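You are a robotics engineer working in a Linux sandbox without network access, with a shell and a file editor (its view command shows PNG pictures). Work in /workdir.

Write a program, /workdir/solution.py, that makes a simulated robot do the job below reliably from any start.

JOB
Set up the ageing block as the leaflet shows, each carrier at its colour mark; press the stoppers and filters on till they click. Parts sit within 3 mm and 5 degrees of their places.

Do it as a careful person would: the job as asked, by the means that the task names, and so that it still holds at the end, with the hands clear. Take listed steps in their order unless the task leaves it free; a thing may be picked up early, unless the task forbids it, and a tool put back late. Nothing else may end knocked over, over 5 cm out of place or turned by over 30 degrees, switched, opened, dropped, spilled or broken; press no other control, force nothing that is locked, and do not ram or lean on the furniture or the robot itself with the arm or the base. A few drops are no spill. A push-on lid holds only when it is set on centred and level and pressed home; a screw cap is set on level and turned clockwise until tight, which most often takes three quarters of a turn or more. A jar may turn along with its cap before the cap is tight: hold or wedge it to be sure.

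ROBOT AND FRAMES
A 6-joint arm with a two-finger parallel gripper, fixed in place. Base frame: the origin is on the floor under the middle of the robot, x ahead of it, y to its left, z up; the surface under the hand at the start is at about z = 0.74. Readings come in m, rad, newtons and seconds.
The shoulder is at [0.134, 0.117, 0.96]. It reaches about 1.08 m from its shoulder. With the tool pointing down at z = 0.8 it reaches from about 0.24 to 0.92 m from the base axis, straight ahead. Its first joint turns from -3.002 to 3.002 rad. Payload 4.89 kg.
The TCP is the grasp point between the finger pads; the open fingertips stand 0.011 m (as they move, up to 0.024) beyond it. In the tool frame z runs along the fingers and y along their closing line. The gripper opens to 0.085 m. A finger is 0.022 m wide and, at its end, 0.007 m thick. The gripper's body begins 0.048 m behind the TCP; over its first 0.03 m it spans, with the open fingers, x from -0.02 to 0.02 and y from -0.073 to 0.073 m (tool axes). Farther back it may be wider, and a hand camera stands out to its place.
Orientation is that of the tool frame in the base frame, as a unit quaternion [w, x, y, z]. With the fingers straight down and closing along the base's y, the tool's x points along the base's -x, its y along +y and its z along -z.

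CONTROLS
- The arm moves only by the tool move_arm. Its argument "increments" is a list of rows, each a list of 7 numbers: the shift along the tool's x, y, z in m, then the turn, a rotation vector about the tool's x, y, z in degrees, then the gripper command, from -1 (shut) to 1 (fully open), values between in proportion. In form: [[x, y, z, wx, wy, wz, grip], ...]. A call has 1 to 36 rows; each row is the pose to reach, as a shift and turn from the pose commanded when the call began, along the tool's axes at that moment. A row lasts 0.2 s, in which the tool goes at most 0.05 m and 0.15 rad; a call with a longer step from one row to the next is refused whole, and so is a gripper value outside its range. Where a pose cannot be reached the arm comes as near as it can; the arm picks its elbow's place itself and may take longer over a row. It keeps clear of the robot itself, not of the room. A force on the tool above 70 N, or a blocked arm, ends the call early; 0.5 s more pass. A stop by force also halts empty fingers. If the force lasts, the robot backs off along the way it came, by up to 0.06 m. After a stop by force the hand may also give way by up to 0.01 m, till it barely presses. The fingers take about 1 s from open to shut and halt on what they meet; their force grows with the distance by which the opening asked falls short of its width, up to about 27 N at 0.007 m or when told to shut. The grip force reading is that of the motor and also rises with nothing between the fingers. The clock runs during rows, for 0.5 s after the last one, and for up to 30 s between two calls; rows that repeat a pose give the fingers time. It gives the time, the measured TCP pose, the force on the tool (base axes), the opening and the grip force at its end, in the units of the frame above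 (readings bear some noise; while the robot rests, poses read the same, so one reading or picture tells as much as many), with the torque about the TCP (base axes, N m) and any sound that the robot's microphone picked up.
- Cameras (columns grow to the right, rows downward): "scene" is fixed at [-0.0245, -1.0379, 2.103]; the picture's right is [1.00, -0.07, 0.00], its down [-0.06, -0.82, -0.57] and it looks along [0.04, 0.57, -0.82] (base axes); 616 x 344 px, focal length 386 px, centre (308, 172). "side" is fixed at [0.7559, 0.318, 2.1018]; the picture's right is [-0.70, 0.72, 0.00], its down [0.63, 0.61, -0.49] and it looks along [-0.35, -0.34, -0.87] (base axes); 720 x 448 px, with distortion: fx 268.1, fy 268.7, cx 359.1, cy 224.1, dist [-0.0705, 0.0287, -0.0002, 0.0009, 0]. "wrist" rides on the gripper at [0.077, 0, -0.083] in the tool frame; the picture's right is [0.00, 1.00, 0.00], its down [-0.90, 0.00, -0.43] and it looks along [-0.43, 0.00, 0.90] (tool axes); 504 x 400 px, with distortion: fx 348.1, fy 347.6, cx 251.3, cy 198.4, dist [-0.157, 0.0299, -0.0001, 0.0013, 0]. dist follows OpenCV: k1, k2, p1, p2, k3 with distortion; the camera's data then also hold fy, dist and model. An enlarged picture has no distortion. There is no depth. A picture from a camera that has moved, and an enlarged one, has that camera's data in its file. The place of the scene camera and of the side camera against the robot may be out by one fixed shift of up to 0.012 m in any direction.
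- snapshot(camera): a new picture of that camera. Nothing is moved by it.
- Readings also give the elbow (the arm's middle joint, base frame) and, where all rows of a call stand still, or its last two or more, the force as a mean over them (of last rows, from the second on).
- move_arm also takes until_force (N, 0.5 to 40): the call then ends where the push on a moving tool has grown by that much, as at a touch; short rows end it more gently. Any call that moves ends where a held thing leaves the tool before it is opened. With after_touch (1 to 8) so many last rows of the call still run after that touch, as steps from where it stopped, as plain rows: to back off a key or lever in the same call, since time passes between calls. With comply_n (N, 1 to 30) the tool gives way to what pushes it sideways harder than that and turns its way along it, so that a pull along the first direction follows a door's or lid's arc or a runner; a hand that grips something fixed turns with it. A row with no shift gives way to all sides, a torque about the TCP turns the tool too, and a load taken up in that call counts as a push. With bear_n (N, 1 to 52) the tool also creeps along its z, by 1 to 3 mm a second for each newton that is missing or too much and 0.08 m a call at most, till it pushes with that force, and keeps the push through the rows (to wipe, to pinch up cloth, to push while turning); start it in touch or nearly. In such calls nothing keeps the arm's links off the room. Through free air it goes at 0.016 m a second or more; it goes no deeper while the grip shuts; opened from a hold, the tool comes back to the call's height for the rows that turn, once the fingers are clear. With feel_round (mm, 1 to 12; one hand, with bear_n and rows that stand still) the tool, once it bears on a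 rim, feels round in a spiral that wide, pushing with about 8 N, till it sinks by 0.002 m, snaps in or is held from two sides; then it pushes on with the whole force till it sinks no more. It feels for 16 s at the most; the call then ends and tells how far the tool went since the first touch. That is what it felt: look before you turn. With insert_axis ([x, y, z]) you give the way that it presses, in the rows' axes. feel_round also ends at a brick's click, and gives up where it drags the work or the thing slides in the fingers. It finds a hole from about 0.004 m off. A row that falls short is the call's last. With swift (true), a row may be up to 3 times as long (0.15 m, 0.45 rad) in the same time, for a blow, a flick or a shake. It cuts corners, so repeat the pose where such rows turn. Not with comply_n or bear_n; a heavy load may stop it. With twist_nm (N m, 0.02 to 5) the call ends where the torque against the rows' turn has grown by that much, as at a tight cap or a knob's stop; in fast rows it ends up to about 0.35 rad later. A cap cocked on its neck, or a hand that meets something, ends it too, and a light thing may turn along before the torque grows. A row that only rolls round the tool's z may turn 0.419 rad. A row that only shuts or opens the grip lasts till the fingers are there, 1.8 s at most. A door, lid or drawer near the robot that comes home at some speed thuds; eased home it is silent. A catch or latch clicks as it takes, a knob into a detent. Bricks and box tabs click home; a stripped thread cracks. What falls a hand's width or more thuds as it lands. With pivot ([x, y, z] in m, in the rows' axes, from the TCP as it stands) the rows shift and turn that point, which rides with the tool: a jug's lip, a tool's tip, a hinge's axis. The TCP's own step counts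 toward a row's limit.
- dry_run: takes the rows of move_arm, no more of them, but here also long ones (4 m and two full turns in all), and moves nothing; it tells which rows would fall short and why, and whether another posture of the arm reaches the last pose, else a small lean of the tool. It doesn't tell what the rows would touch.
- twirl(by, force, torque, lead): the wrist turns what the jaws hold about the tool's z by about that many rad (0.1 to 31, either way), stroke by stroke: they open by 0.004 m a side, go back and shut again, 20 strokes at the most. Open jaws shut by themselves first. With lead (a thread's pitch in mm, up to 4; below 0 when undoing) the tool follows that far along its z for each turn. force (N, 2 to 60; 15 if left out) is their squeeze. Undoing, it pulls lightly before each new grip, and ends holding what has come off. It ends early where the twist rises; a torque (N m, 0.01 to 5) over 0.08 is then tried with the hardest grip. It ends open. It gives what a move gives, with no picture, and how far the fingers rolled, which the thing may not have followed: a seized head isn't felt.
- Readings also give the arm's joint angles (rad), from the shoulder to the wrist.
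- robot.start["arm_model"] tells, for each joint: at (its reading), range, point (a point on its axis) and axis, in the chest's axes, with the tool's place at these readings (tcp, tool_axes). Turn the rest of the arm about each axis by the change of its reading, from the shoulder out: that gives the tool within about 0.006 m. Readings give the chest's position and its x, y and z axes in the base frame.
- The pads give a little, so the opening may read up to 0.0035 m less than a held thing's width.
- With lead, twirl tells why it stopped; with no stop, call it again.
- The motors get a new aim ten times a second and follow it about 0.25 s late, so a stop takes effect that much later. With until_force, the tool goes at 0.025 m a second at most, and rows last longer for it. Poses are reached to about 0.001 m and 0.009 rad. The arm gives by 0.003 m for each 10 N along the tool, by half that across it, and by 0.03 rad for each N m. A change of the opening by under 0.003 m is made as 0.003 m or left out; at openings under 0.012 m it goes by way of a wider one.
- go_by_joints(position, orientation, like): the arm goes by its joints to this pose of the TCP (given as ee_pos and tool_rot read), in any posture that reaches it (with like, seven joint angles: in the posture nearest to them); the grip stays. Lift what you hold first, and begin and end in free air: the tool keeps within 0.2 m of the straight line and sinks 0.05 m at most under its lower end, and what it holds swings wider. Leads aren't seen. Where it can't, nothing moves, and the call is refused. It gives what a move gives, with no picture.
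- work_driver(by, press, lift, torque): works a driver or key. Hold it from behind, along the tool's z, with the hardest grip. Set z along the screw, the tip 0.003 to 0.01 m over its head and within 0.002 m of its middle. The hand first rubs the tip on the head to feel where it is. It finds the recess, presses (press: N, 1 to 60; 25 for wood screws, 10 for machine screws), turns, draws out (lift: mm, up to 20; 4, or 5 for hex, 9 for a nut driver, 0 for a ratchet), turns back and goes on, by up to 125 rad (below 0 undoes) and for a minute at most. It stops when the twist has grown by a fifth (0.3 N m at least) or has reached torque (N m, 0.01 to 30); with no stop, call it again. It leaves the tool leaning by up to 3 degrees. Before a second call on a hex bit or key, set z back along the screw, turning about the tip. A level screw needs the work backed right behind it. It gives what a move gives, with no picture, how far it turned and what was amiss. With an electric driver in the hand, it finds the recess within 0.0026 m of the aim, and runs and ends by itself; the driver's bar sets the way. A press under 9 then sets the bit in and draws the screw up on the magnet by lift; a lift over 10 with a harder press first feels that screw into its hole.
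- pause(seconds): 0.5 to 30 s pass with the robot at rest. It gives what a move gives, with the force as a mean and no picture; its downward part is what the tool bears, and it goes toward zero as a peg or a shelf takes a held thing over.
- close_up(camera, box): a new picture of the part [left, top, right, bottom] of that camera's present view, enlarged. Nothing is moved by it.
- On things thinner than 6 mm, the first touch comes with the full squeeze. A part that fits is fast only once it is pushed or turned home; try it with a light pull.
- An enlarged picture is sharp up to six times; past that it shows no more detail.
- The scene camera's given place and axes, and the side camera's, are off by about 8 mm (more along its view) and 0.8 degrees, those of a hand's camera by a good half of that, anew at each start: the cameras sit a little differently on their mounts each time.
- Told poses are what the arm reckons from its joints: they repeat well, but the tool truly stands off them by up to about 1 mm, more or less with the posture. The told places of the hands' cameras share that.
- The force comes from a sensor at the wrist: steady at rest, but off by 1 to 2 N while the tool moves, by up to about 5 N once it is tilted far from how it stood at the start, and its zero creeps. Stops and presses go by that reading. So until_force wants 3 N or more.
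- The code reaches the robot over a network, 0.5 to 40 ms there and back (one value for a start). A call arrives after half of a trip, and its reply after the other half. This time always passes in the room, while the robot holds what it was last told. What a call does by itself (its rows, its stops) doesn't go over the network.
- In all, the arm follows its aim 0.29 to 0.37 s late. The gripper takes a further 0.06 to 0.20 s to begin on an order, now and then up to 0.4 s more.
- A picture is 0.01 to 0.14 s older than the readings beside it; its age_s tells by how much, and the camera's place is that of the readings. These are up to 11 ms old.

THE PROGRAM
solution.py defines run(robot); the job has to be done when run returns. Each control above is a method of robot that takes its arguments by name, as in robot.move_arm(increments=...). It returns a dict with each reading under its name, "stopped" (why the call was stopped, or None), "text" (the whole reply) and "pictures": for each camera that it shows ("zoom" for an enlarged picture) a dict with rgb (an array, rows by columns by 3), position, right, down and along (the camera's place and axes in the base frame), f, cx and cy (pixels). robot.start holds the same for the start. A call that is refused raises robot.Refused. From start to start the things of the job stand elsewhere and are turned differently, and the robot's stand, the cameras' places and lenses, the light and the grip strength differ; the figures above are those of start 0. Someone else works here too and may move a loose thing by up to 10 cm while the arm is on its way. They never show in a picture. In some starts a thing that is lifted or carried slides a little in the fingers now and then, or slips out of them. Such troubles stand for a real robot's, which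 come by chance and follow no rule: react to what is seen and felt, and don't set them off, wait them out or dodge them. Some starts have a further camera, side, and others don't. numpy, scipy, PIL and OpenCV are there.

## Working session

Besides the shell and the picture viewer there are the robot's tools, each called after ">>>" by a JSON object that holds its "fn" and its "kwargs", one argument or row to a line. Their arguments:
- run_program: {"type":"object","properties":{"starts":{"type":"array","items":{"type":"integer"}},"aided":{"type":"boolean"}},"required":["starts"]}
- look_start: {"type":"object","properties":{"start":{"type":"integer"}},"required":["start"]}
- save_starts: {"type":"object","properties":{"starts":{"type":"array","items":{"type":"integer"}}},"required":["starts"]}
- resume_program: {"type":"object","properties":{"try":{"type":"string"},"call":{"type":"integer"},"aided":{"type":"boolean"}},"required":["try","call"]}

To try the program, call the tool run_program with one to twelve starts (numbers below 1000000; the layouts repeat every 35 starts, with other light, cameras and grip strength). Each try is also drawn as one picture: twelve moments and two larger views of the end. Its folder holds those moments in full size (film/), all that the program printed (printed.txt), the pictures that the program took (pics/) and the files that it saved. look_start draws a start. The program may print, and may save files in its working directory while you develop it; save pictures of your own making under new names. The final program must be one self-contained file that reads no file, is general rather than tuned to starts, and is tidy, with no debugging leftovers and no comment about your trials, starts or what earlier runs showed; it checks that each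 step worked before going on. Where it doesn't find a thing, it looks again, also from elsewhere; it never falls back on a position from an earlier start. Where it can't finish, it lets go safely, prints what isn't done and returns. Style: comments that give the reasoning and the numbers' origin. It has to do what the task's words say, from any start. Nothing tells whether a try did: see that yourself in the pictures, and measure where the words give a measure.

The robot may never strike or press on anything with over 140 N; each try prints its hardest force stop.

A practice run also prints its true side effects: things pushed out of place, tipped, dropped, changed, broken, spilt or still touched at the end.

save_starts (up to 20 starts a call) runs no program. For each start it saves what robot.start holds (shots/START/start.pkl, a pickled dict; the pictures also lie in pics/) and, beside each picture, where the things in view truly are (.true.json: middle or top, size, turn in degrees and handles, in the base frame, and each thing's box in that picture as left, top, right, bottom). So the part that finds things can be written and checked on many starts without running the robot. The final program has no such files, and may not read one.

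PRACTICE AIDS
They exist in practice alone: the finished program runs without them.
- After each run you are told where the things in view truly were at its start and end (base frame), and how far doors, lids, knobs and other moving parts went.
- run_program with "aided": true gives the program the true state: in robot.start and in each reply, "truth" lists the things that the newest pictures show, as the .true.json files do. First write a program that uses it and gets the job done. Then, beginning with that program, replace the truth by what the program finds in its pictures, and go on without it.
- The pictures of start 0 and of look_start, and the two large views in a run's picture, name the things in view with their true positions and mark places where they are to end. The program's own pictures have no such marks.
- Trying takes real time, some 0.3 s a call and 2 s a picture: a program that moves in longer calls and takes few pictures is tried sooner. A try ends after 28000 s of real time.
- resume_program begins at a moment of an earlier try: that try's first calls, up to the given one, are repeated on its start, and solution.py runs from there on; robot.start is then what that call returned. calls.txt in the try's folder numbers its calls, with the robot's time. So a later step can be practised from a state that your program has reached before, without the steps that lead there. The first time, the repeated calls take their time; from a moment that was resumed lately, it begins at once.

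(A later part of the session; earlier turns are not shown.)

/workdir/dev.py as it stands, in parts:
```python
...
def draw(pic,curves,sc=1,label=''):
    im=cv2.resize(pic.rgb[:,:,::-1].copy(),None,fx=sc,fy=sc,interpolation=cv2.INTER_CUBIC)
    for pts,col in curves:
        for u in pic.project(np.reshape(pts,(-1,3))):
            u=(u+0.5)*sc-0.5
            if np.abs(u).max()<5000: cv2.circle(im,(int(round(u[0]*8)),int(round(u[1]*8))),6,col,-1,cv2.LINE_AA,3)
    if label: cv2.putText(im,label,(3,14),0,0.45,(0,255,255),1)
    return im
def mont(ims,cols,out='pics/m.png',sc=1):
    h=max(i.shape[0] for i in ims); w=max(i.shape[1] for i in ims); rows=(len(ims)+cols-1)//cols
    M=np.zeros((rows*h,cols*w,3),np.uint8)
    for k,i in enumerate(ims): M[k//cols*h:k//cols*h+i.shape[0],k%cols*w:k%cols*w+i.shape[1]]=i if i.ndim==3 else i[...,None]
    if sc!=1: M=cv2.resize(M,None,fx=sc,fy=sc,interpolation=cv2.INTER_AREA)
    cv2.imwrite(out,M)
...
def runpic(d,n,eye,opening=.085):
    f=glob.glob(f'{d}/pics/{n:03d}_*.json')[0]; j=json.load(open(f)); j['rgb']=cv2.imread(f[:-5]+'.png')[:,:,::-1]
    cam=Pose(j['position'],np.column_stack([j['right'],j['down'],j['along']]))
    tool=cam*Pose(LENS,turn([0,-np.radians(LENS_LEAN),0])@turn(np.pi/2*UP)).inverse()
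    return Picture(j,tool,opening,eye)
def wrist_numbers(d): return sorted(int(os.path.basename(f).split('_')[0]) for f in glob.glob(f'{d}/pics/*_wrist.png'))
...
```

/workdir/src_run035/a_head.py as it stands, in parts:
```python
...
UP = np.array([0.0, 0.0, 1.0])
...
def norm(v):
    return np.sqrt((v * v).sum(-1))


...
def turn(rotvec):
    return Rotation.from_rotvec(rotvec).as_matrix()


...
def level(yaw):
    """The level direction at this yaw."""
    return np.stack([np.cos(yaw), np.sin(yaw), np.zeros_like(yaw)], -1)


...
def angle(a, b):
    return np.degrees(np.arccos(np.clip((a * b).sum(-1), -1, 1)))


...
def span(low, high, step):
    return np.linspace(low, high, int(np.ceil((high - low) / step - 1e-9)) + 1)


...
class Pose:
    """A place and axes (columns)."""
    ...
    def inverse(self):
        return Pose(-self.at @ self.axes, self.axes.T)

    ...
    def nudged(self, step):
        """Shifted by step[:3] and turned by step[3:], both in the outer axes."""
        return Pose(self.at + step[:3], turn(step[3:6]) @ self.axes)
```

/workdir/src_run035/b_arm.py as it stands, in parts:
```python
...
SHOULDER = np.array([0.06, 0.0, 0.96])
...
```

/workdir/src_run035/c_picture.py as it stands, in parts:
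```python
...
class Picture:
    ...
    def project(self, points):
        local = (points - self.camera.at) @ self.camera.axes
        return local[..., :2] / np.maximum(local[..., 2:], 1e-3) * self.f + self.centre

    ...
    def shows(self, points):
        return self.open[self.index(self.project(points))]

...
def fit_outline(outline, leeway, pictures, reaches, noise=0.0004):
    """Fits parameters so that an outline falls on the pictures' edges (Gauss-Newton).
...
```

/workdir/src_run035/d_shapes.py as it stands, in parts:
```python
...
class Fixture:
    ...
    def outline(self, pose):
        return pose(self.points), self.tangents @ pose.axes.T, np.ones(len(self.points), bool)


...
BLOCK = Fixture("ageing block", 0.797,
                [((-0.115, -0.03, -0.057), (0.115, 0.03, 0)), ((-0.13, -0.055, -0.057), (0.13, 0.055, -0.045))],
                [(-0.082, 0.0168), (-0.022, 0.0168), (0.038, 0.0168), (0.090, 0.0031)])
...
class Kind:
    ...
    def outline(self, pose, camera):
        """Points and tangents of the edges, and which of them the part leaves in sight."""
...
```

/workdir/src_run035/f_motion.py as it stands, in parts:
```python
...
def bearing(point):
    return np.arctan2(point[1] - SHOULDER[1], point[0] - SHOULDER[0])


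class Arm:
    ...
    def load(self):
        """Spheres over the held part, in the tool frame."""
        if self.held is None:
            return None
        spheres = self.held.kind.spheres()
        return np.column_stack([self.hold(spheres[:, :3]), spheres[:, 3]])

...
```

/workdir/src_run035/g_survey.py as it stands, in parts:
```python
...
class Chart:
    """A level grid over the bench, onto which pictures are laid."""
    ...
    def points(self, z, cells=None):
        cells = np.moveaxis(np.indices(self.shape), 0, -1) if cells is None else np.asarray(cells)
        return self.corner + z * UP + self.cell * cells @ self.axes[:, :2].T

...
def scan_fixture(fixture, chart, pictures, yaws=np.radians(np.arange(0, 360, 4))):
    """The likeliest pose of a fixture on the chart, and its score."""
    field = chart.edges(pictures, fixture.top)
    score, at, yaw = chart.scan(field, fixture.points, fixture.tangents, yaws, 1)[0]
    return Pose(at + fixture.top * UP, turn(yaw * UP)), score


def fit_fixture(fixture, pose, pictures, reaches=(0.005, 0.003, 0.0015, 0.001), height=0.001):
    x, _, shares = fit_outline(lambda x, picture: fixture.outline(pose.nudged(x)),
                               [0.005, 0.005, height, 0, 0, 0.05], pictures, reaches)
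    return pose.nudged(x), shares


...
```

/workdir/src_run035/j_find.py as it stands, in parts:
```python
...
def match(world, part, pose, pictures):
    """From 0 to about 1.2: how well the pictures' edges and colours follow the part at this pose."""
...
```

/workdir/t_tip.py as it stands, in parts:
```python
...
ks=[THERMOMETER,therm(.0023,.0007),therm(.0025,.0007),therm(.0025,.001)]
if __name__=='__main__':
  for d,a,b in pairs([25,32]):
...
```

>>> {"fn": "run_program", "kwargs": {
  "starts": [79,114,89,84,47,95,77,46]
}}

```text
start 79: the program ran to its end; ended at 1146 s after 615 calls; force stops 0; side effects: none; picture: runs/035_start79/film.png
truly, at the start (base frame, m): ageing block middle [0.824, -0.207, 0.768], turned -91.0 degrees; ageing tube middle [0.8, 0.148, 0.803], turned -86.0 degrees; specimen carrier middle [0.815, -0.467, 0.823], turned -90.0 degrees; ageing tube middle [0.686, 0.121, 0.803], turned 2.0 degrees; specimen carrier middle [0.815, -0.537, 0.823], turned -90.0 degrees; ageing tube middle [0.705, -0.145, 0.795], turned 107.0 degrees; specimen carrier middle [0.815, -0.397, 0.823], turned -90.0 degrees; dial thermometer middle [0.939, -0.597, 0.749], turned -65.0 degrees; bored stopper middle [0.945, -0.008, 0.754], turned -6.0 degrees; air filter middle [0.648, -0.444, 0.752], turned -14.0 degrees; bored stopper middle [0.889, 0.0, 0.754], turned -4.0 degrees; air filter middle [0.772, -0.414, 0.76], turned -31.0 degrees; bored stopper middle [0.683, -0.083, 0.754], turned 110.0 degrees; air filter middle [0.721, -0.534, 0.76], turned 8.0 degrees
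truly, at the end (base frame, m): ageing block middle [0.824, -0.207, 0.768], turned -91.0 degrees; ageing tube middle [0.825, -0.185, 0.807], turned -107.0 degrees; specimen carrier middle [0.826, -0.124, 0.831], turned -90.0 degrees; ageing tube middle [0.826, -0.125, 0.807], turned -14.0 degrees; specimen carrier middle [0.825, -0.185, 0.831], turned -91.0 degrees; ageing tube middle [0.824, -0.245, 0.807], turned 99.0 degrees; specimen carrier middle [0.823, -0.245, 0.831], turned -90.0 degrees; dial thermometer middle [0.824, -0.297, 0.796], turned 14.0 degrees; bored stopper middle [0.824, -0.245, 0.862], turned -31.0 degrees; air filter middle [0.826, -0.124, 0.906], turned 16.0 degrees; bored stopper middle [0.826, -0.125, 0.862], turned -12.0 degrees; air filter middle [0.823, -0.245, 0.906], turned -23.0 degrees; bored stopper middle [0.825, -0.185, 0.862], turned 109.0 degrees; air filter middle [0.825, -0.185, 0.906], turned 30.0 degrees
truly, parts that move: brown kit box right lid wing turns from 90 (shut) to 0 (open) degrees: 0 at the start, 0 to 0 on the way, 0 at the end; brown kit box lid turns from 90 (shut) to 0 (open) degrees: 0 at the start, 0 to 0 on the way, 0 at the end; brown kit box lid flap turns from 90 (shut) to 0 (open) degrees: 0 at the start, 0 to 0 on the way, 0 at the end
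thermometer for the small hole: there is no way to get hold of the thermometer
stopper for bore 2: the stopper is no longer where it was
All is set up.

start 114: the program ran to its end; ended at 983 s after 539 calls; force stops 0; side effects: none; picture: runs/035_start114/film.png
truly, at the start (base frame, m): ageing block middle [0.824, -0.207, 0.768], turned -91.0 degrees; ageing tube middle [0.8, 0.148, 0.803], turned -86.0 degrees; specimen carrier middle [0.815, -0.467, 0.823], turned -90.0 degrees; ageing tube middle [0.686, 0.121, 0.803], turned 2.0 degrees; specimen carrier middle [0.815, -0.537, 0.823], turned -90.0 degrees; ageing tube middle [0.705, -0.145, 0.795], turned 107.0 degrees; specimen carrier middle [0.815, -0.397, 0.823], turned -90.0 degrees; dial thermometer middle [0.939, -0.597, 0.749], turned -65.0 degrees; bored stopper middle [0.945, -0.008, 0.754], turned -6.0 degrees; air filter middle [0.648, -0.444, 0.752], turned -14.0 degrees; bored stopper middle [0.889, 0.0, 0.754], turned -4.0 degrees; air filter middle [0.772, -0.414, 0.76], turned -31.0 degrees; bored stopper middle [0.683, -0.083, 0.754], turned 110.0 degrees; air filter middle [0.721, -0.534, 0.76], turned 8.0 degrees
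truly, at the end (base frame, m): ageing block middle [0.824, -0.207, 0.768], turned -91.0 degrees; ageing tube middle [0.824, -0.125, 0.807], turned -110.0 degrees; specimen carrier middle [0.824, -0.125, 0.831], turned -90.0 degrees; ageing tube middle [0.825, -0.185, 0.807], turned -21.0 degrees; specimen carrier middle [0.826, -0.185, 0.831], turned -90.0 degrees; ageing tube middle [0.824, -0.245, 0.807], turned 106.0 degrees; specimen carrier middle [0.824, -0.245, 0.831], turned -89.0 degrees; dial thermometer middle [0.823, -0.297, 0.795], turned -65.0 degrees; bored stopper middle [0.824, -0.245, 0.862], turned 44.0 degrees; air filter middle [0.825, -0.185, 0.906], turned 8.0 degrees; bored stopper middle [0.825, -0.185, 0.862], turned -10.0 degrees; air filter middle [0.824, -0.245, 0.906], turned -24.0 degrees; bored stopper middle [0.824, -0.125, 0.862], turned 109.0 degrees; air filter middle [0.824, -0.125, 0.906], turned 37.0 degrees
truly, parts that move: brown kit box right lid wing turns from 90 (shut) to 0 (open) degrees: 0 at the start, 0 to 0 on the way, 0 at the end; brown kit box lid turns from 90 (shut) to 0 (open) degrees: 0 at the start, 0 to 0 on the way, 0 at the end; brown kit box lid flap turns from 90 (shut) to 0 (open) degrees: 0 at the start, 0 to 0 on the way, 0 at the end
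All is set up.

start 89: the program ran to its end; ended at 1067 s after 561 calls; force stops 0; side effects: none; picture: runs/035_start89/film.png
truly, at the start (base frame, m): ageing block middle [0.863, -0.217, 0.768], turned -87.0 degrees; ageing tube middle [0.771, -0.049, 0.803], turned 169.0 degrees; specimen carrier middle [0.799, -0.482, 0.823], turned -87.0 degrees; ageing tube middle [0.627, 0.055, 0.755], turned -95.0 degrees; specimen carrier middle [0.802, -0.552, 0.823], turned -87.0 degrees; ageing tube middle [0.736, -0.325, 0.795], turned -150.0 degrees; specimen carrier middle [0.795, -0.412, 0.823], turned -87.0 degrees; dial thermometer middle [0.895, -0.669, 0.749], turned -139.0 degrees; bored stopper middle [0.645, 0.116, 0.754], turned -47.0 degrees; air filter middle [0.718, -0.485, 0.76], turned 172.0 degrees; bored stopper middle [0.645, -0.151, 0.754], turned 85.0 degrees; air filter middle [0.938, -0.567, 0.752], turned 134.0 degrees; bored stopper middle [0.661, -0.216, 0.754], turned 89.0 degrees; air filter middle [0.895, -0.46, 0.752], turned 175.0 degrees
truly, at the end (base frame, m): ageing block middle [0.863, -0.217, 0.768], turned -87.0 degrees; ageing tube middle [0.859, -0.135, 0.807], turned 168.0 degrees; specimen carrier middle [0.859, -0.135, 0.831], turned -86.0 degrees; ageing tube middle [0.865, -0.256, 0.807], turned -153.0 degrees; specimen carrier middle [0.863, -0.195, 0.831], turned -87.0 degrees; ageing tube middle [0.863, -0.195, 0.807], turned -134.0 degrees; specimen carrier middle [0.864, -0.255, 0.831], turned -87.0 degrees; dial thermometer middle [0.867, -0.306, 0.795], turned 87.0 degrees; bored stopper middle [0.859, -0.135, 0.862], turned -66.0 degrees; air filter middle [0.859, -0.135,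 0.906], turned -162.0 degrees; bored stopper middle [0.865, -0.256, 0.862], turned 87.0 degrees; air filter middle [0.864, -0.255, 0.906], turned 152.0 degrees; bored stopper middle [0.863, -0.195, 0.862], turned 94.0 degrees; air filter middle [0.863, -0.195, 0.906], turned -167.0 degrees
truly, parts that move: brown kit box right lid wing turns from 90 (shut) to 0 (open) degrees: 0 at the start, 0 to 0 on the way, 0 at the end; brown kit box lid turns from 90 (shut) to 0 (open) degrees: 0 at the start, 0 to 0 on the way, 0 at the end; brown kit box lid flap turns from 90 (shut) to 0 (open) degrees: 0 at the start, 0 to 0 on the way, 0 at the end
All is set up.

start 84: the program ran to its end; ended at 1091 s after 569 calls; force stops 0; side effects: none; picture: runs/035_start84/film.png
truly, at the start (base frame, m): ageing block middle [0.815, -0.148, 0.768], turned -87.0 degrees; ageing tube middle [0.88, 0.078, 0.755], turned 89.0 degrees; specimen carrier middle [0.743, -0.426, 0.823], turned -98.0 degrees; ageing tube middle [0.641, -0.168, 0.795], turned -116.0 degrees; specimen carrier middle [0.734, -0.495, 0.823], turned -98.0 degrees; ageing tube middle [0.603, 0.13, 0.795], turned 114.0 degrees; specimen carrier middle [0.753, -0.357, 0.823], turned -98.0 degrees; dial thermometer middle [0.852, -0.422, 0.749], turned -159.0 degrees; bored stopper middle [0.834, 0.112, 0.754], turned 85.0 degrees; air filter middle [0.849, -0.334, 0.752], turned -29.0 degrees; bored stopper middle [0.602, 0.021, 0.754], turned 101.0 degrees; air filter middle [0.601, -0.532, 0.76], turned 84.0 degrees; bored stopper middle [0.629, -0.104, 0.754], turned -127.0 degrees; air filter middle [0.939, -0.452, 0.752], turned -83.0 degrees
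truly, at the end (base frame, m): ageing block middle [0.815, -0.148, 0.768], turned -87.0 degrees; ageing tube middle [0.817, -0.186, 0.807], turned 93.0 degrees; specimen carrier middle [0.812, -0.065, 0.831], turned -87.0 degrees; ageing tube middle [0.815, -0.126, 0.807], turned -106.0 degrees; specimen carrier middle [0.815, -0.126, 0.831], turned -87.0 degrees; ageing tube middle [0.812, -0.066, 0.807], turned 102.0 degrees; specimen carrier middle [0.816, -0.186, 0.831], turned -87.0 degrees; dial thermometer middle [0.82, -0.238, 0.796], turned 41.0 degrees; bored stopper middle [0.815, -0.126, 0.862], turned -177.0 degrees; air filter middle [0.812, -0.065, 0.906], turned -11.0 degrees; bored stopper middle [0.817, -0.186, 0.862], turned 91.0 degrees; air filter middle [0.815, -0.126, 0.906], turned 117.0 degrees; bored stopper middle [0.812, -0.066, 0.862], turned -124.0 degrees; air filter middle [0.816, -0.186, 0.906], turned -35.0 degrees
truly, parts that move: brown kit box lid turns from 90 (shut) to 0 (open) degrees: 0 at the start, 0 to 0 on the way, 0 at the end; brown kit box right lid wing turns from 90 (shut) to 0 (open) degrees: 0 at the start, 0 to 0 on the way, 0 at the end; brown kit box lid flap turns from 90 (shut) to 0 (open) degrees: 0 at the start, 0 to 0 on the way, 0 at the end
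All is set up.

start 47: the program ran to its end; ended at 1079 s after 589 calls; force stops 0; side effects: none; picture: runs/035_start47/film.png
truly, at the start (base frame, m): ageing block middle [0.845, -0.152, 0.768], turned -89.0 degrees; ageing tube middle [0.708, 0.169, 0.803], turned 177.0 degrees; specimen carrier middle [0.789, -0.411, 0.823], turned -90.0 degrees; ageing tube middle [0.744, -0.045, 0.795], turned -3.0 degrees; specimen carrier middle [0.789, -0.481, 0.823], turned -90.0 degrees; ageing tube middle [0.698, -0.183, 0.795], turned -101.0 degrees; specimen carrier middle [0.789, -0.341, 0.823], turned -90.0 degrees; dial thermometer middle [0.898, -0.614, 0.749], turned -8.0 degrees; bored stopper middle [0.668, -0.048, 0.754], turned -78.0 degrees; air filter middle [0.798, -0.584, 0.752], turned 59.0 degrees; bored stopper middle [0.932, 0.022, 0.754], turned -87.0 degrees; air filter middle [0.649, -0.608, 0.752], turned -117.0 degrees; bored stopper middle [0.631, 0.011, 0.754], turned -3.0 degrees; air filter middle [0.894, -0.421, 0.752], turned 42.0 degrees
truly, at the end (base frame, m): ageing block middle [0.845, -0.152, 0.768], turned -89.0 degrees; ageing tube middle [0.845, -0.19, 0.807], turned 155.0 degrees; specimen carrier middle [0.845, -0.071, 0.831], turned -88.0 degrees; ageing tube middle [0.844, -0.071, 0.807], turned -2.0 degrees; specimen carrier middle [0.845, -0.132, 0.831], turned -88.0 degrees; ageing tube middle [0.845, -0.131, 0.807], turned -93.0 degrees; specimen carrier middle [0.845, -0.19, 0.831], turned -88.0 degrees; dial thermometer middle [0.847, -0.243, 0.796], turned -1.0 degrees; bored stopper middle [0.844, -0.071, 0.862], turned -81.0 degrees; air filter middle [0.845, -0.19, 0.906],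 turned 93.0 degrees; bored stopper middle [0.845, -0.19, 0.862], turned -89.0 degrees; air filter middle [0.844, -0.071, 0.906], turned -78.0 degrees; bored stopper middle [0.845, -0.131, 0.862], turned 2.0 degrees; air filter middle [0.845, -0.131, 0.906], turned 59.0 degrees
truly, parts that move: brown kit box right lid wing turns from 90 (shut) to 0 (open) degrees: 0 at the start, 0 to 0 on the way, 0 at the end; brown kit box lid turns from 90 (shut) to 0 (open) degrees: 0 at the start, 0 to 0 on the way, 0 at the end; brown kit box lid flap turns from 90 (shut) to 0 (open) degrees: 0 at the start, 0 to 0 on the way, 0 at the end
filter for bore 3: the filter is no longer where it was
All is set up.

start 95: the program ran to its end; ended at 1078 s after 588 calls; force stops 0; side effects: none; picture: runs/035_start95/film.png
truly, at the start (base frame, m): ageing block middle [0.823, -0.145, 0.768], turned -95.0 degrees; ageing tube middle [0.878, 0.063, 0.795], turned -18.0 degrees; specimen carrier middle [0.775, -0.405, 0.823], turned -93.0 degrees; ageing tube middle [0.695, 0.121, 0.803], turned 141.0 degrees; specimen carrier middle [0.771, -0.475, 0.823], turned -93.0 degrees; ageing tube middle [0.679, -0.054, 0.795], turned -91.0 degrees; specimen carrier middle [0.78, -0.335, 0.823], turned -93.0 degrees; dial thermometer middle [0.953, -0.536, 0.749], turned 156.0 degrees; bored stopper middle [0.875, 0.143, 0.756], turned 127.0 degrees; air filter middle [0.731, -0.411, 0.76], turned 61.0 degrees; bored stopper middle [0.642, 0.03, 0.754], turned -27.0 degrees; air filter middle [0.931, -0.437, 0.752], turned -147.0 degrees; bored stopper middle [0.658, -0.159, 0.754], turned 70.0 degrees; air filter middle [0.894, -0.325, 0.752], turned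 -150.0 degrees; carrier board middle [0.729, -0.432, 0.759], turned -93.0 degrees
truly, at the end (base frame, m): ageing block middle [0.823, -0.145, 0.768], turned -95.0 degrees; ageing tube middle [0.82, -0.183, 0.807], turned -46.0 degrees; specimen carrier middle [0.831, -0.064, 0.831], turned -93.0 degrees; ageing tube middle [0.831, -0.064, 0.807], turned 130.0 degrees; specimen carrier middle [0.825, -0.123, 0.831], turned -95.0 degrees; ageing tube middle [0.824, -0.123, 0.807], turned -96.0 degrees; specimen carrier middle [0.82, -0.183, 0.831], turned -95.0 degrees; dial thermometer middle [0.816, -0.234, 0.796], turned 107.0 degrees; bored stopper middle [0.82, -0.183, 0.862], turned 114.0 degrees; air filter middle [0.825, -0.123, 0.906], turned 80.0 degrees; bored stopper middle [0.824, -0.123, 0.862], turned -40.0 degrees; air filter middle [0.82, -0.183, 0.906], turned -137.0 degrees; bored stopper middle [0.831, -0.064, 0.862], turned 92.0 degrees; air filter middle [0.831, -0.064, 0.906], turned -132.0 degrees; carrier board middle [0.729, -0.432, 0.759], turned -93.0 degrees
truly, parts that move: brown kit box right lid wing turns from 90 (shut) to 0 (open) degrees: 0 at the start, 0 to 0 on the way, 0 at the end; brown kit box lid turns from 90 (shut) to 0 (open) degrees: 0 at the start, 0 to 0 on the way, 0 at the end; brown kit box lid flap turns from 90 (shut) to 0 (open) degrees: 0 at the start, 0 to 0 on the way, 0 at the end
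All is set up.

start 77: the program ran to its end; ended at 1218 s after 630 calls; force stops 0; side effects: none; picture: runs/035_start77/film.png
truly, at the start (base frame, m): ageing block middle [0.689, -0.261, 0.768], turned -179.0 degrees; ageing tube middle [0.818, 0.043, 0.756], turned 106.0 degrees; specimen carrier middle [0.721, -0.479, 0.823], turned -90.0 degrees; ageing tube middle [0.892, 0.003, 0.755], turned 94.0 degrees; specimen carrier middle [0.721, -0.549, 0.823], turned -90.0 degrees; ageing tube middle [0.649, -0.018, 0.803], turned -166.0 degrees; specimen carrier middle [0.721, -0.409, 0.823], turned -90.0 degrees; dial thermometer middle [0.567, -0.414, 0.753], turned -118.0 degrees; bored stopper middle [0.644, 0.053, 0.762], turned 95.0 degrees; air filter middle [0.8, -0.397, 0.752], turned -139.0 degrees; bored stopper middle [0.653, -0.144, 0.754], turned -71.0 degrees; air filter middle [0.512, -0.456, 0.751], turned 134.0 degrees; bored stopper middle [0.555, -0.135, 0.754], turned -104.0 degrees; air filter middle [0.592, -0.633, 0.76], turned 40.0 degrees; tube board middle [0.662, 0.065, 0.759], turned -92.0 degrees; brown kit box lid flap middle [0.69, 0.227, 0.741], turned to 0.0 degrees (shut 90.0, open 0.0)
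truly, at the end (base frame, m): ageing block middle [0.689, -0.261, 0.768], turned -179.0 degrees; ageing tube middle [0.71, -0.26, 0.807], turned 130.0 degrees; specimen carrier middle [0.772, -0.259, 0.831], turned 1.0 degrees; ageing tube middle [0.652, -0.261, 0.807], turned 106.0 degrees; specimen carrier middle [0.71, -0.26, 0.831], turned 1.0 degrees; ageing tube middle [0.771, -0.259, 0.807], turned -178.0 degrees; specimen carrier middle [0.652, -0.261, 0.831], turned 0.0 degrees; dial thermometer middle [0.598, -0.262, 0.796], turned 48.0 degrees; bored stopper middle [0.652, -0.261, 0.862], turned 75.0 degrees; air filter middle [0.71, -0.26, 0.906], turned -129.0 degrees; bored stopper middle [0.71, -0.26, 0.862], turned -76.0 degrees; air filter middle [0.652, -0.261, 0.906], turned 147.0 degrees; bored stopper middle [0.771, -0.259, 0.862], turned -95.0 degrees; air filter middle [0.772, -0.259, 0.906], turned 65.0 degrees; tube board middle [0.662, 0.065, 0.759], turned -92.0 degrees; brown kit box lid flap middle [0.69, 0.227, 0.741], turned to 0.0 degrees (shut 90.0, open 0.0)
truly, parts that move: brown kit box lid flap turns from 90 (shut) to 0 (open) degrees: 0 at the start, 0 to 0 on the way, 0 at the end; brown kit box left lid wing turns from 90 (shut) to 0 (open) degrees: 0 at the start, 0 to 0 on the way, 0 at the end
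the stopper in bore 2 has clicked, but isn't seen to sit squarely
All is set up.

start 46: the program ran to its end; ended at 958 s after 536 calls; force stops 0; side effects: none; picture: runs/035_start46/film.png
truly, at the start (base frame, m): ageing block middle [0.773, -0.242, 0.768], turned -90.0 degrees; ageing tube middle [0.608, 0.015, 0.795], turned -106.0 degrees; specimen carrier middle [0.765, -0.517, 0.823], turned -90.0 degrees; ageing tube middle [0.849, -0.047, 0.795], turned -105.0 degrees; specimen carrier middle [0.765, -0.587, 0.823], turned -90.0 degrees; ageing tube middle [0.651, -0.285, 0.795], turned 156.0 degrees; specimen carrier middle [0.765, -0.447, 0.823], turned -90.0 degrees; dial thermometer middle [0.919, -0.547, 0.749], turned -53.0 degrees; bored stopper middle [0.822, 0.047, 0.754], turned 2.0 degrees; air filter middle [0.852, -0.425, 0.752], turned 76.0 degrees; bored stopper middle [0.634, -0.187, 0.754], turned 12.0 degrees; air filter middle [0.6, -0.506, 0.752], turned -168.0 degrees; bored stopper middle [0.723, -0.054, 0.762], turned -112.0 degrees; air filter middle [0.706, -0.65, 0.76], turned 14.0 degrees
truly, at the end (base frame, m): ageing block middle [0.773, -0.242, 0.768], turned -90.0 degrees; ageing tube middle [0.774, -0.28, 0.807], turned -126.0 degrees; specimen carrier middle [0.773, -0.161, 0.831], turned -90.0 degrees; ageing tube middle [0.773, -0.22, 0.807], turned -118.0 degrees; specimen carrier middle [0.772, -0.221, 0.831], turned -89.0 degrees; ageing tube middle [0.772, -0.161, 0.807], turned 173.0 degrees; specimen carrier middle [0.775, -0.281, 0.831], turned -89.0 degrees; dial thermometer middle [0.774, -0.333, 0.796], turned -36.0 degrees; bored stopper middle [0.774, -0.28, 0.862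], turned -27.0 degrees; air filter middle [0.772, -0.221, 0.906], turned 83.0 degrees; bored stopper middle [0.772, -0.161, 0.862], turned 19.0 degrees; air filter middle [0.773, -0.161, 0.906], turned -138.0 degrees; bored stopper middle [0.773, -0.22, 0.862], turned -134.0 degrees; air filter middle [0.774, -0.281, 0.906], turned 37.0 degrees
truly, parts that move: brown kit box lid turns from 90 (shut) to 0 (open) degrees: 0 at the start, 0 to 0 on the way, 0 at the end; brown kit box back wall turns from 90 (shut) to 0 (open) degrees: -0 at the start, -0 to -0 on the way, -0 at the end; brown kit box lid flap turns from 90 (shut) to 0 (open) degrees: 0 at the start, 0 to 0 on the way, 0 at the end; brown kit box right lid wing turns from 90 (shut) to 0 (open) degrees: 0 at the start, 0 to 0 on the way, 0 at the end; brown kit box right back ear turns from 90 (shut) to 0 (open) degrees: 0 at the start, 0 to 0 on the way, 0 at the end
All is set up.
```

```bash
cd /workdir; grep -v doubtful runs/035_start79/log.txt | sed -n 18,62p | cut -c1-170; echo ......; grep "sits stopper\|block" runs/035_start77/log.txt | cut -c1-170; python3 summ.py 035 | grep -v doubtful | cut -c1-190 | head -60
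```

```text
184 inspect stopper 0.9553 [ 0.947 -0.007  0.755] 0.1054 0.0007293 
184 candidate tube 0.9482 [ 0.709 -0.144  0.794] 
195 inspect tube 1.036 [ 0.707 -0.145  0.796] 0.1652 0.002687 
195 candidate tube 0.8781 [0.688 0.122 0.804] 
207 inspect tube 1.078 [0.688 0.121 0.804] 0.08471 0.0007397 
242 inspect tube 0.9242 [0.802 0.148 0.804] 0.2951 0.004562 
259 inspect thermometer 0.6112 [ 0.941 -0.597  0.75 ] 81.06 0.005352 
265 inspect thermometer 0.5908 [ 0.941 -0.597  0.749] 81.26 0.0005121 
265 plan carrier 0.06531 False 0.03516 7.59 7.5 
281 hover carrier [0.916] 0.0002802 True [n001]
286 grip carrier 0.0074 0.008 0.03516 34.3 [1.4 0.3 0.9] 
286 taken carrier 0.7239 [ 0.004  1.061 -0.001] [0.093 0.016 0.323] [0.001 0.   ] [n002]
297 set down carrier [-0.452  0.176  0.825] stopped in row 7: the force on the tool changed by as much as was asked; the commanded pose now lies on the row's line, as far
306 inspect carrier 0.9028 [ 0.713 -0.302  0.816] 0.09174 0.0006139 
312 inspect thermometer 0.589 [ 0.941 -0.597  0.749] 81.22 0.000268 
312 TROUBLE there is no way to get hold of the thermometer 
330 inspect thermometer 0.5823 [ 0.941 -0.596  0.75 ] 81.18 0.00051 
330 plan thermometer 8.949 False 9.564 31.86 13.5 
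341 hover thermometer [0.916] 0.001262 True [n003]
345 grip thermometer 0.0285 0.029 9.564 35.1 [ 1.  -0.1  1.7] 
345 taken thermometer 0.9471 [-1.541 -1.381  1.066] [-0.056 -0.007 -0.033] [0.001 0.   ] [n004]
357 set down thermometer [0.252 0.053 3.093] stopped in row 4: the force on the tool changed by as much as was asked; the commanded pose now lies on the row's line, as fa
366 inspect thermometer 0.5983 [ 0.715 -0.229  0.75 ] 81.12 0.002495 
372 inspect thermometer 0.6034 [ 0.715 -0.229  0.749] 81.07 0.0004425 
372 plan thermometer 2.928 True 0.9625 51.07 30 
382 hover thermometer [0.824] 0.001629 True [n005]
387 grip thermometer 0.0285 0.029 0.9625 35.3 [ 0.9 -0.1  2.3] 
387 taken thermometer 0.9233 [-0.829  0.104 -1.049] [0.393 0.036 0.36 ] [0.005 0.   ] [n006]
396 held thermometer 0.9727 [-1.301  0.622 -2.234] [ 0.091  0.226 -0.081] first 0.9727 other 0.9499 [n007]
396 target 0.9927 [0.245 0.109 0.009] [0.245 0.109] [n008]
410 push 6 1.631 [0.5 0.2 1.8] 0.0285 False 
419 sits thermometer [0.921 0.955] [-0.752 -1.094  0.45 ] 3.616 [n009]
427 inspect tube 1 [0.688 0.121 0.804] 0.0908 0.0003387 
427 plan tube 0.007925 True 0 0.0908 5.193e-06 
433 hover tube [0.854] 0.0001669 True [n010]
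437 grip tube 0.032 0.032 0 34.9 [ 0.8 -0.3  0.7] 
437 taken tube 0.8467 [ 0.24  -0.104  0.001] [-0.057  0.014 -0.048] [0.002 0.   ] [n011]
444 held tube 0.8499 [-0.028  0.46   0.21 ] [-0.04  -0.134 -0.004] first 0.8499 other 0.8496 [n012]
444 target 0.9943 [ 0.094 -0.126 -0.031] [ 0.094 -0.126] [n013]
458 push 6 0.9292 [0.3 0.3 1.4] 0.032 False 
468 sits tube [0.917 0.75 ] [-0.95   0.316  0.674] 0.3114 [n014]
475 inspect tube 0.9614 [0.802 0.148 0.804] 0.2371 0.0002134 
475 plan tube 0.002135 True 0 0.2371 5.193e-06 
481 hover tube [0.908] 0.0002514 True [n015]
486 grip tube 0.032 0.032 0 35.1 [ 0.6 -0.1  1.5] 
......
853 block [ 0.688 -0.26   0.798] [0.633 0.811] 
921 sits stopper [0.941 0.344] [-1.535  0.318 -0.97 ] 0.7085 [n052]
982 sits stopper [0.907 0.247] [-1.73  -1.807 -3.101] 0.4684 [n059]
991 sits stopper [0.735 0.508] [-0.948 -3.347 -3.001] 3.26 [n060]
996 block [ 0.688 -0.26   0.798] [0.522 0.793] 
1001 sits stopper [0.847 0.802] [-1.899 -2.978 -3.079] 0.4694 [n061]
1059 sits stopper [0.294 0.864] [ 0.564 -0.726 -1.746] 0.2762 [n068]
== runs/035_start46
  246 plan thermometer 7.519 False 4.251 22.83 6 
  272 set down thermometer [-0.39 -0.159 1.426] stopped in row 5: the force on the tool changed by as much as was asked; the commanded pose now lies on 
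  352 held tube 0.8251 [0.13 0.189 3.79 ] [ 0.581 0.123 -0.056] first 0.6258 other 0.8251 [n010] 
  596 held carrier 0.9045 [0.285 0.016 1.536] [ 0.248 -0.051 -7.432] first 0.9045 other 0.9045 [n037] 
  707 held stopper 0.9463 [ 0.346 -0.245 1.76 ] [ 0.017 0.404 -0.005] first 0.9463 other 0.9455 [n050] 
  twists 0.2 0.7 0.3 0.2 0.6 0.5 -0.1 0.8 0.8 real 924 MB [329.0]
== runs/035_start47
  252 plan thermometer 7.863 False inf 38.65 9 
  278 set down thermometer [0.68 0.453 0.082] stopped in row 6: the force on the tool changed by as much as was asked; the commanded pose now lies on th
  315 held thermometer 0.8793 [-1.839 -0.227 -2.063] [ 0.181 -0.085 -0.107] first 0.8793 other 0.8825 [n005] 
  338 sits thermometer [0.911 0.9 ] [-0.056 -1.456 0.186] 2.604 [n007] 
  943 hover filter [0.084] 0.000222 True [n074] 
  943 TROUBLE the filter is no longer where it was 
  959 inspect filter 0.02912 [ 0.782 -0.6 0.754] 7.568 0.02487 
  twists 0.6 1.1 0.6 0.5 1.2 0.9 0.5 1.1 0.9 real 934 MB [338.0]
== runs/035_start77
  279 inspect thermometer 0.403 [ 0.565 -0.414 0.749] 85.16 0.002168 
  309 held thermometer 0.9425 [ 2.876 -2.884 1.158] [0.032 2.45 0.477] first 0.9425 other 0.946 [n003] 
  309 target 0.9973 [-1.487 -3.205 -0.248] [-1.487 -3.205] [n004] 
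  333 sits thermometer [0.596 0.939] [-1.494 -3.619 -0.38 ] 3.442 [n005] 
  366 held tube 0.7576 [ 0.875 -0.771 1.25 ] [-0.162 -0.167 -0.022] first 0.7576 other 0.7486 [n008] 
  366 target 0.9922 [-1.414 -1.755 -0.089] [-1.414 -1.755] [n009] 
  407 plan tube 8.441 False 6.861 16.78 10.59 
  441 set down tube [ 0.013 -0.263 1.359] stopped in row 5: the force on the tool changed by as much as was asked; the commanded pose now lies on the ro
  470 hover tube [0.644] 0.002174 True [n013] 
  486 held tube 0.8054 [2.36 0.309 1.395] [-0.099 0.726 0.262] first 0.8054 other 0.8067 [n015] 
  486 target 0.9955 [ 0.239 -2.979 -0.149] [ 0.239 -2.979] [n016] 
  509 sits tube [0.856 0.393] [ 1.773 -1.626 -1.282] 1.037 [n017] 
  515 plan tube 11.49 False 23.44 36.53 37.5 
  532 hover tube [0.412] 0.002095 True [n018] 
  550 set down tube [0.639 0.046 0.745] stopped in row 5: the force on the tool changed by as much as was asked; the commanded pose now lies on the row'
  575 plan tube 5.19 False 2.705 29.67 60 
  605 set down tube [-0.071 -0.195 -2.24 ] stopped in row 9: the force on the tool changed by as much as was asked; the commanded pose now lies on the r
  654 taken tube 0.4271 [ 0.51 -0.736 -0.006] [0.776 0.066 3.796] [0.007 0. ] [n023] 
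  660 held tube 0.7518 [ 0.262 -1.852 0.335] [-1.69 0.279 0.43 ] first 0.7518 other 0.7628 [n024] 
  660 target 0.8734 [-1.056 -2.456 -0.154] [-1.056 -2.456] [n025] 
  683 sits tube [0.281 0.877] [ 2.249 -0.776 -1.143] 1.063 [n026] 
  699 taken carrier 0.3623 [-0.029 -0.942 -0.007] [ 0.371 0.032 -4.682] [-0.002 0. ] [n028] 
  706 held carrier 0.7709 [1.504 0.371 1.67 ] [-1.08 0.656 4.085] first 0.7709 other 0.7748 [n029] 
  761 held carrier 0.7737 [0.389 1.116 0.992] [ 0.438 -0.066 -0.479] first 0.7737 other 0.7806 [n035] 
  788 sits carrier [0.71 0.302] [ 1.57 -0.212 -1.567] 0.5253 [n037] 
  815 held carrier 0.836 [0.687 0.453 1.63 ] [ 0.284 0.031 -0.518] first 0.836 other 0.8326 [n041] 
  815 target 0.8904 [-0.342 -2.03 -0.088] [-1.393 -2.621] [n042] 
  843 sits carrier [0.751 0.279] [ 2.359 -0.092 -3.582] 0.6612 [n043] 
  848 sits carrier [0.358 0.365] [-2.091 -0.821 0.307] 2.729 [n044] 
  853 block [ 0.688 -0.26 0.798] [0.633 0.811] 
  860 sits carrier [0.769 0.659] [-1.287 -1.162 -1.995] 0.3409 [n045] 
  886 target 0.9352 [-2.129 -0.339 0. ] [-1.946 -2.356] [n050] 
  940 taken stopper 0.8048 [ 0.061 -3.367 0.007] [-0.272 0.015 -0.497] [-0.002 0.003] [n055] 
  945 target 0.8905 [-3.165 -2.049 0. ] [-1.591 -2.233] [n057] 
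  982 sits stopper [0.907 0.247] [-1.73 -1.807 -3.101] 0.4684 [n059] 
  991 sits stopper [0.735 0.508] [-0.948 -3.347 -3.001] 3.26 [n060] 
  996 block [ 0.688 -0.26 0.798] [0.522 0.793] 
  1001 sits stopper [0.847 0.802] [-1.899 -2.978 -3.079] 0.4694 [n061] 
  1019 taken stopper 0.8526 [-0.495 -2.649 0.102] [-0.254 0.013 -0.356] [0.005 0.015] [n064] 
  1085 target 0.9244 [-0.737 -3.199 0. ] [-2.272 -2.881] [n073] 
  1110 sits filter [0.36 0.922] [ 1.248 -2.331 -2.287] 0.2141 [n074] 
  1127 taken filter 0.9067 [ 0.432 -3.292 0.039] [-0.515 -0. 0.003] [0.003 0. ] [n077] 
  1133 target 0.8865 [-4.064 -1.644 0. ] [-2.49 -1.828] [n079] 
```

```bash
cd /workdir && grep -n "close_up" runs/035_start77/calls.txt | head -9; ls runs/035_start77/pics | grep png | sed -n 14,32p; cat runs/035_start77/pics/$(ls runs/035_start77/pics | grep zoom.json | head -1); for r in runs/03[2-5]_*; do python3 - "$r" <<'E'
import sys,re,numpy as np
L=open(sys.argv[1]+'/log.txt').read().splitlines()
sh=[];sh2=[]
for l in L:
    m=re.match(r'\d+ target \S+ \[([^\]]*)\]',l)
    if m: sh.append(np.linalg.norm([float(v) for v in m.group(1).split()]))
    m=re.match(r'\d+ sits \w+ \[([^\]]*)\] \[([^\]]*)\]',l)
    if m: sh2.append((min(map(float,m.group(1).split())),float(m.group(2).split()[2])))
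sh2=np.array(sh2)
print(sys.argv[1][5:],'target shift mean %.1f max %.1f'%(np.mean(sh),np.max(sh)),'sits min share mean %.2f'%sh2[:,0].mean(),'dz mean %.1f'%sh2[:,1].mean())
E
done
```

```text
38:38 45.7 s close_up
40:40 48.1 s close_up
42:42 50.7 s close_up
44:44 52.9 s close_up
46:46 55.1 s close_up
48:48 57.5 s close_up
50:50 59.7 s close_up
85:85 106.8 s close_up
87:87 110.1 s close_up
025_wrist.png
028_wrist.png
030_wrist.png
032_wrist.png
034_wrist.png
037_wrist.png
039_wrist.png
041_wrist.png
044_zoom.png
046_zoom.png
048_zoom.png
051_zoom.png
053_zoom.png
056_zoom.png
058_zoom.png
062_wrist.png
064_wrist.png
066_wrist.png
069_wrist.png
{"position": [0.7199, -0.1185, 1.1058], "right": [0.9775, -0.2111, 0.0024], "down": [-0.1757, -0.8069, 0.564], "along": [-0.1171, -0.5517, -0.8258], "f": 527.8, "cx": 262.2, "cy": 326.8, "age_s": 0.044}032_start14 target shift mean 0.4 max 1.0 sits min share mean 0.77 dz mean 0.3
032_start20 target shift mean 1.1 max 1.9 sits min share mean 0.78 dz mean 0.2
032_start23 target shift mean 0.5 max 0.8 sits min share mean 0.74 dz mean 0.5
032_start24 target shift mean 0.4 max 1.1 sits min share mean 0.83 dz mean 0.7
032_start26 target shift mean 0.4 max 0.7 sits min share mean 0.85 dz mean 0.1
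032_start27 target shift mean 0.4 max 0.7 sits min share mean 0.70 dz mean 0.6
032_start34 target shift mean 0.4 max 0.6 sits min share mean 0.70 dz mean 1.0
033_start28 target shift mean 0.4 max 0.9 sits min share mean 0.71 dz mean 0.2
033_start29 target shift mean 0.4 max 0.7 sits min share mean 0.76 dz mean 0.4
033_start32 target shift mean 0.4 max 0.9 sits min share mean 0.74 dz mean -0.1
033_start33 target shift mean 0.4 max 1.0 sits min share mean 0.79 dz mean 0.9
033_start35 target shift mean 0.5 max 1.3 sits min share mean 0.77 dz mean -0.1
033_start36 target shift mean 0.5 max 1.5 sits min share mean 0.75 dz mean 0.4
033_start39 target shift mean 0.4 max 1.1 sits min share mean 0.77 dz mean 0.1
033_start40 target shift mean 0.4 max 0.9 sits min share mean 0.81 dz mean 0.2
034_start42 target shift mean 0.3 max 0.8 sits min share mean 0.75 dz mean 0.1
034_start44 target shift mean 0.5 max 1.0 sits min share mean 0.82 dz mean 0.5
034_start49 target shift mean 0.5 max 1.3 sits min share mean 0.71 dz mean 0.3
034_start54 target shift mean 0.5 max 0.9 sits min share mean 0.72 dz mean 0.8
034_start56 target shift mean 0.4 max 0.8 sits min share mean 0.68 dz mean 0.5
034_start60 target shift mean 0.3 max 0.6 sits min share mean 0.76 dz mean 0.4
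034_start65 target shift mean 0.5 max 0.9 sits min share mean 0.81 dz mean 0.5
034_start75 target shift mean 0.3 max 1.1 sits min share mean 0.82 dz mean 0.2
035_start114 target shift mean 0.5 max 1.2 sits min share mean 0.75 dz mean 0.5
035_start46 target shift mean 0.4 max 0.7 sits min share mean 0.86 dz mean 0.3
035_start47 target shift mean 0.3 max 0.6 sits min share mean 0.75 dz mean 0.7
035_start77 target shift mean 2.6 max 4.4 sits min share mean 0.46 dz mean -1.6
035_start79 target shift mean 0.3 max 0.6 sits min share mean 0.82 dz mean 0.6
035_start84 target shift mean 0.4 max 0.8 sits min share mean 0.79 dz mean 0.1
035_start89 target shift mean 0.6 max 1.5 sits min share mean 0.73 dz mean 0.3
035_start95 target shift mean 0.4 max 1.0 sits min share mean 0.80 dz mean 0.2
```

```bash
cd /workdir && cat > tcal.py <<'E'
from dev import *
def first_zooms(d,n=7):
    N=sorted(int(os.path.basename(f).split('_')[0]) for f in glob.glob(f'{d}/pics/*_zoom.png')); W=wrist_numbers(d)
    nxt=min(w for w in W if w>N[0])
    return [k for k in N if k<nxt],[w for w in W if w<N[0]]
def rough_block(d,wr):
    best=(None,0)
    for n in wr[:-16]:
        picture=runpic(d,n,np.zeros(6)); yaw=bearing(picture.camera.at)
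        chart=Chart(SHOULDER+0.72*level(yaw),yaw,(0.8,1.0),0.0025)
        pose,_=scan_fixture(BLOCK,chart,[picture]); pose,shares=fit_fixture(BLOCK,pose,[picture],height=0.012)
        score=shares[0]*picture.shows(pose(BLOCK.points)).mean()
        if score>best[1]: best=pose,score
    return Pose(best[0].at*(1,1,0)+BLOCK.top*UP,best[0].axes),best[1]
if __name__=='__main__':
    d=sys.argv[1]; Z,wr=first_zooms(d); block,sc=rough_block(d,wr); print(Z,block.at,block.axes[:,0],sc)
    ims=[]
    for n in Z:
        picture=runpic(d,n,np.zeros(6))
        yaws=np.arctan2(block.axes[1,0],block.axes[0,0])+np.radians(span(-6,6,2))
        seen0,s0=scan_fixture(BLOCK,Chart(block.at,0,(0.4,0.4),0.0015),[picture],yaws)
        seen,shares=fit_fixture(BLOCK,seen0,[picture],height=0.012)
        print(n,'%.2f'%s0,shares,seen.at,'%.2f'%picture.shows(seen(BLOCK.points)).mean(),angle(picture.camera.axis,-UP).round(),np.degrees(np.arctan2(*picture.camera.axes[1::-1,0])).round())
        ims.append(draw(picture,[(seen(BLOCK.points),(0,0,255))],1,f'{n} {shares[0]:.2f}'))
    mont(ims,4,sc=.75)
E
python3 tcal.py runs/035_start77
```

```text
[44, 46, 48, 51, 53, 56, 58] [ 0.6914 -0.2571  0.797 ] [-0.9997 -0.0257  0.    ] 0.9932822585105896
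44 0.51 [0.9955] [ 0.6915 -0.2653  0.7899] 1.00 34.0 -12.0
46 0.50 [0.9938] [ 0.6946 -0.2639  0.7914] 1.00 59.0 28.0
48 0.55 [0.9965] [ 0.6901 -0.2576  0.7897] 1.00 21.0 68.0
51 0.46 [0.9809] [ 0.6949 -0.2591  0.7907] 1.00 59.0 68.0
53 0.52 [0.9941] [ 0.6915 -0.255   0.7917] 1.00 60.0 108.0
56 0.50 [0.997] [ 0.6849 -0.2567  0.7902] 1.00 34.0 148.0
58 0.55 [0.9968] [ 0.6872 -0.2565  0.7895] 1.00 22.0 108.0
```

View /workdir/pics/m.png

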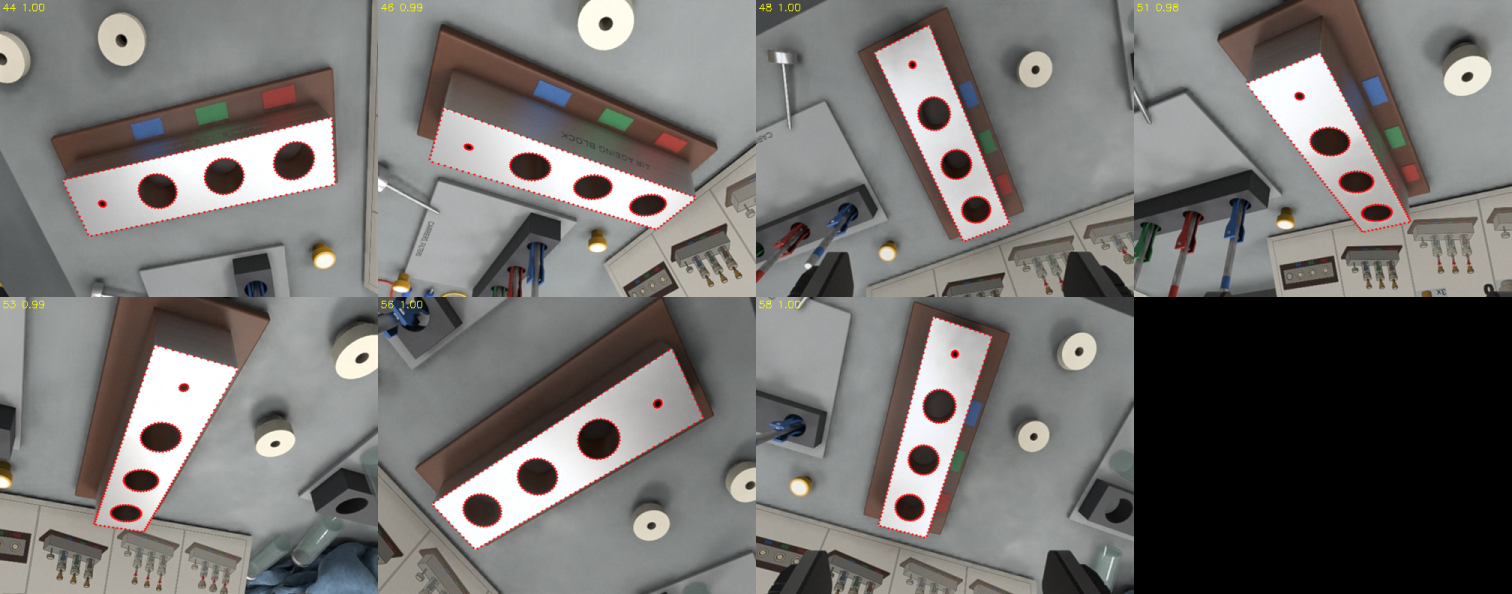

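```bash
cd /workdir && cat > tcal2.py <<'E'
from tcal import *
def joint(d,drop=(),verbose=True):
    Z,wr=first_zooms(d); block,sc=rough_block(d,wr)
    pictures,traced,ages=[],[],[]
    for n in Z:
        if n in drop: continue
        picture=runpic(d,n,np.zeros(6))
        yaws=np.arctan2(block.axes[1,0],block.axes[0,0])+np.radians(span(-6,6,2))
        seen,s0=scan_fixture(BLOCK,Chart(block.at,0,(0.4,0.4),0.0015),[picture],yaws)
        seen,shares=fit_fixture(BLOCK,seen,[picture],height=0.012)
        if shares[0]>.5: pictures.append(picture); traced.append(picture.project(seen(BLOCK.points[::8]))); ages.append(json.load(open(f'{d}/pics/{n:03d}_zoom.json'))['age_s'])
    def seen_as(x,picture): return picture.camera*(picture.told*Pose(x[6:9],turn(x[9:]))).inverse()*block.nudged(x[:6])
    leeway=np.array([0.02,0.02,0.0005,1e-5,1e-5,0.1,0.005,0.005,0.012,0.01,0.01,0.01])
    res=lambda x:[(p.project(seen_as(x,p)(BLOCK.points[::8]))-px) for p,px in zip(pictures,traced)]
    rough=least_squares(lambda x:np.concatenate([x/leeway]+[r.ravel() for r in res(x)]),np.zeros(12),x_scale=leeway).x
    fine,dev,shares=fit_outline(lambda x,p:BLOCK.outline(seen_as(rough+x,p)),leeway,pictures,(0.002,0.001,0.001))
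    x=rough+fine
    print(d[5:],'eye',(x[6:9]*1000).round(1),np.degrees(x[9:]).round(2),'block',block.nudged(x[:6]).at,'rms px',np.round([np.sqrt((r**2).mean()) for r in res(x)],1),'shares',shares.round(2), 'fine',(fine[6:9]*1000).round(1))
    return x
if __name__=='__main__':
    for d in sys.argv[1:]: joint(d)
E
python3 tcal2.py runs/035_start77 runs/034_start42 runs/032_start20 runs/035_start79; sed -n 34,52p runs/035_start77/calls.txt; head -12 runs/035_start77/log.txt | cut -c1-150
```

```text
035_start77 eye [-6.7 -0.  -7.1] [-0.23  0.38 -0.33] block [ 0.6875 -0.2615  0.7964] rms px [0.2 0.4 0.3 0.3 0.4 0.2 0.1] shares [1.   0.99 1.   0.98 0.99 1.   1.  ] fine [-1.9 -0.9  0.2]
034_start42 eye [ 2.9  1.5 -1.3] [-0.08  0.15  0.21] block [ 0.6898 -0.2614  0.7971] rms px [0.1 0.2 0.3 0.1 0.4 0.3 0.2] shares [0.99 0.98 0.99 0.93 0.96 0.99 0.99] fine [-0.1  0.1  0.1]
032_start20 eye [-3.3  5.7  3.8] [ 0.23 -0.1  -0.24] block [ 0.7619 -0.1708  0.7971] rms px [0.1 0.3 0.2 0.3 0.2 0.1 0.2] shares [0.99 0.99 0.99 0.96 0.99 0.99 0.99] fine [ 0.3  1.  -0.2]
035_start79 eye [ -0.7  -4.4 -10.9] [-0.13 -0.22  1.01] block [ 0.8261 -0.206   0.7972] rms px [0.1 0.3 0.1 0.4 0.6 0.2 0.1] shares [1. 1. 1. 1. 1. 1. 1.] fine [-0.3 -0.2 -0.1]
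34 32.2 s snapshot
35 33.7 s move_arm
36 33.8 s snapshot
37 45.7 s move_arm
38 45.7 s close_up
39 48.1 s move_arm
40 48.1 s close_up
41 50.7 s move_arm
42 50.7 s close_up
43 52.9 s move_arm
44 52.9 s close_up
45 55.1 s move_arm
46 55.1 s close_up
47 57.5 s move_arm
48 57.5 s close_up
49 59.6 s move_arm
50 59.7 s close_up
51 61.1 s move_arm
52 64.6 s move_arm
90 candidate carrier 0.5327 [ 0.721 -0.407  0.824] 
110 inspect carrier 0.7864 [ 0.72  -0.411  0.821] 0.207 0.005024 
110 candidate carrier 0.434 [ 0.718 -0.478  0.824] 
119 inspect carrier 0.8855 [ 0.719 -0.481  0.821] 0.3146 0.005001 
119 candidate carrier 0.5727 [ 0.722 -0.547  0.822] 
128 inspect carrier 0.8467 [ 0.719 -0.552  0.821] 0.2339 0.0058 
128 candidate filter 1.053 [ 0.8   -0.396  0.751] 
138 inspect filter 1.104 [ 0.799 -0.398  0.751] 1.009 0.002659 
138 candidate filter 1.049 [ 0.514 -0.456  0.75 ] 
149 inspect filter 1.275 [ 0.51  -0.456  0.751] 73.17 0.003449 
149 doubtful filter 0.8 [ 0.593 -0.633  0.761] 
161 inspect filter 1.028 [ 0.59  -0.634  0.759] 0.5452 0.00416 
```

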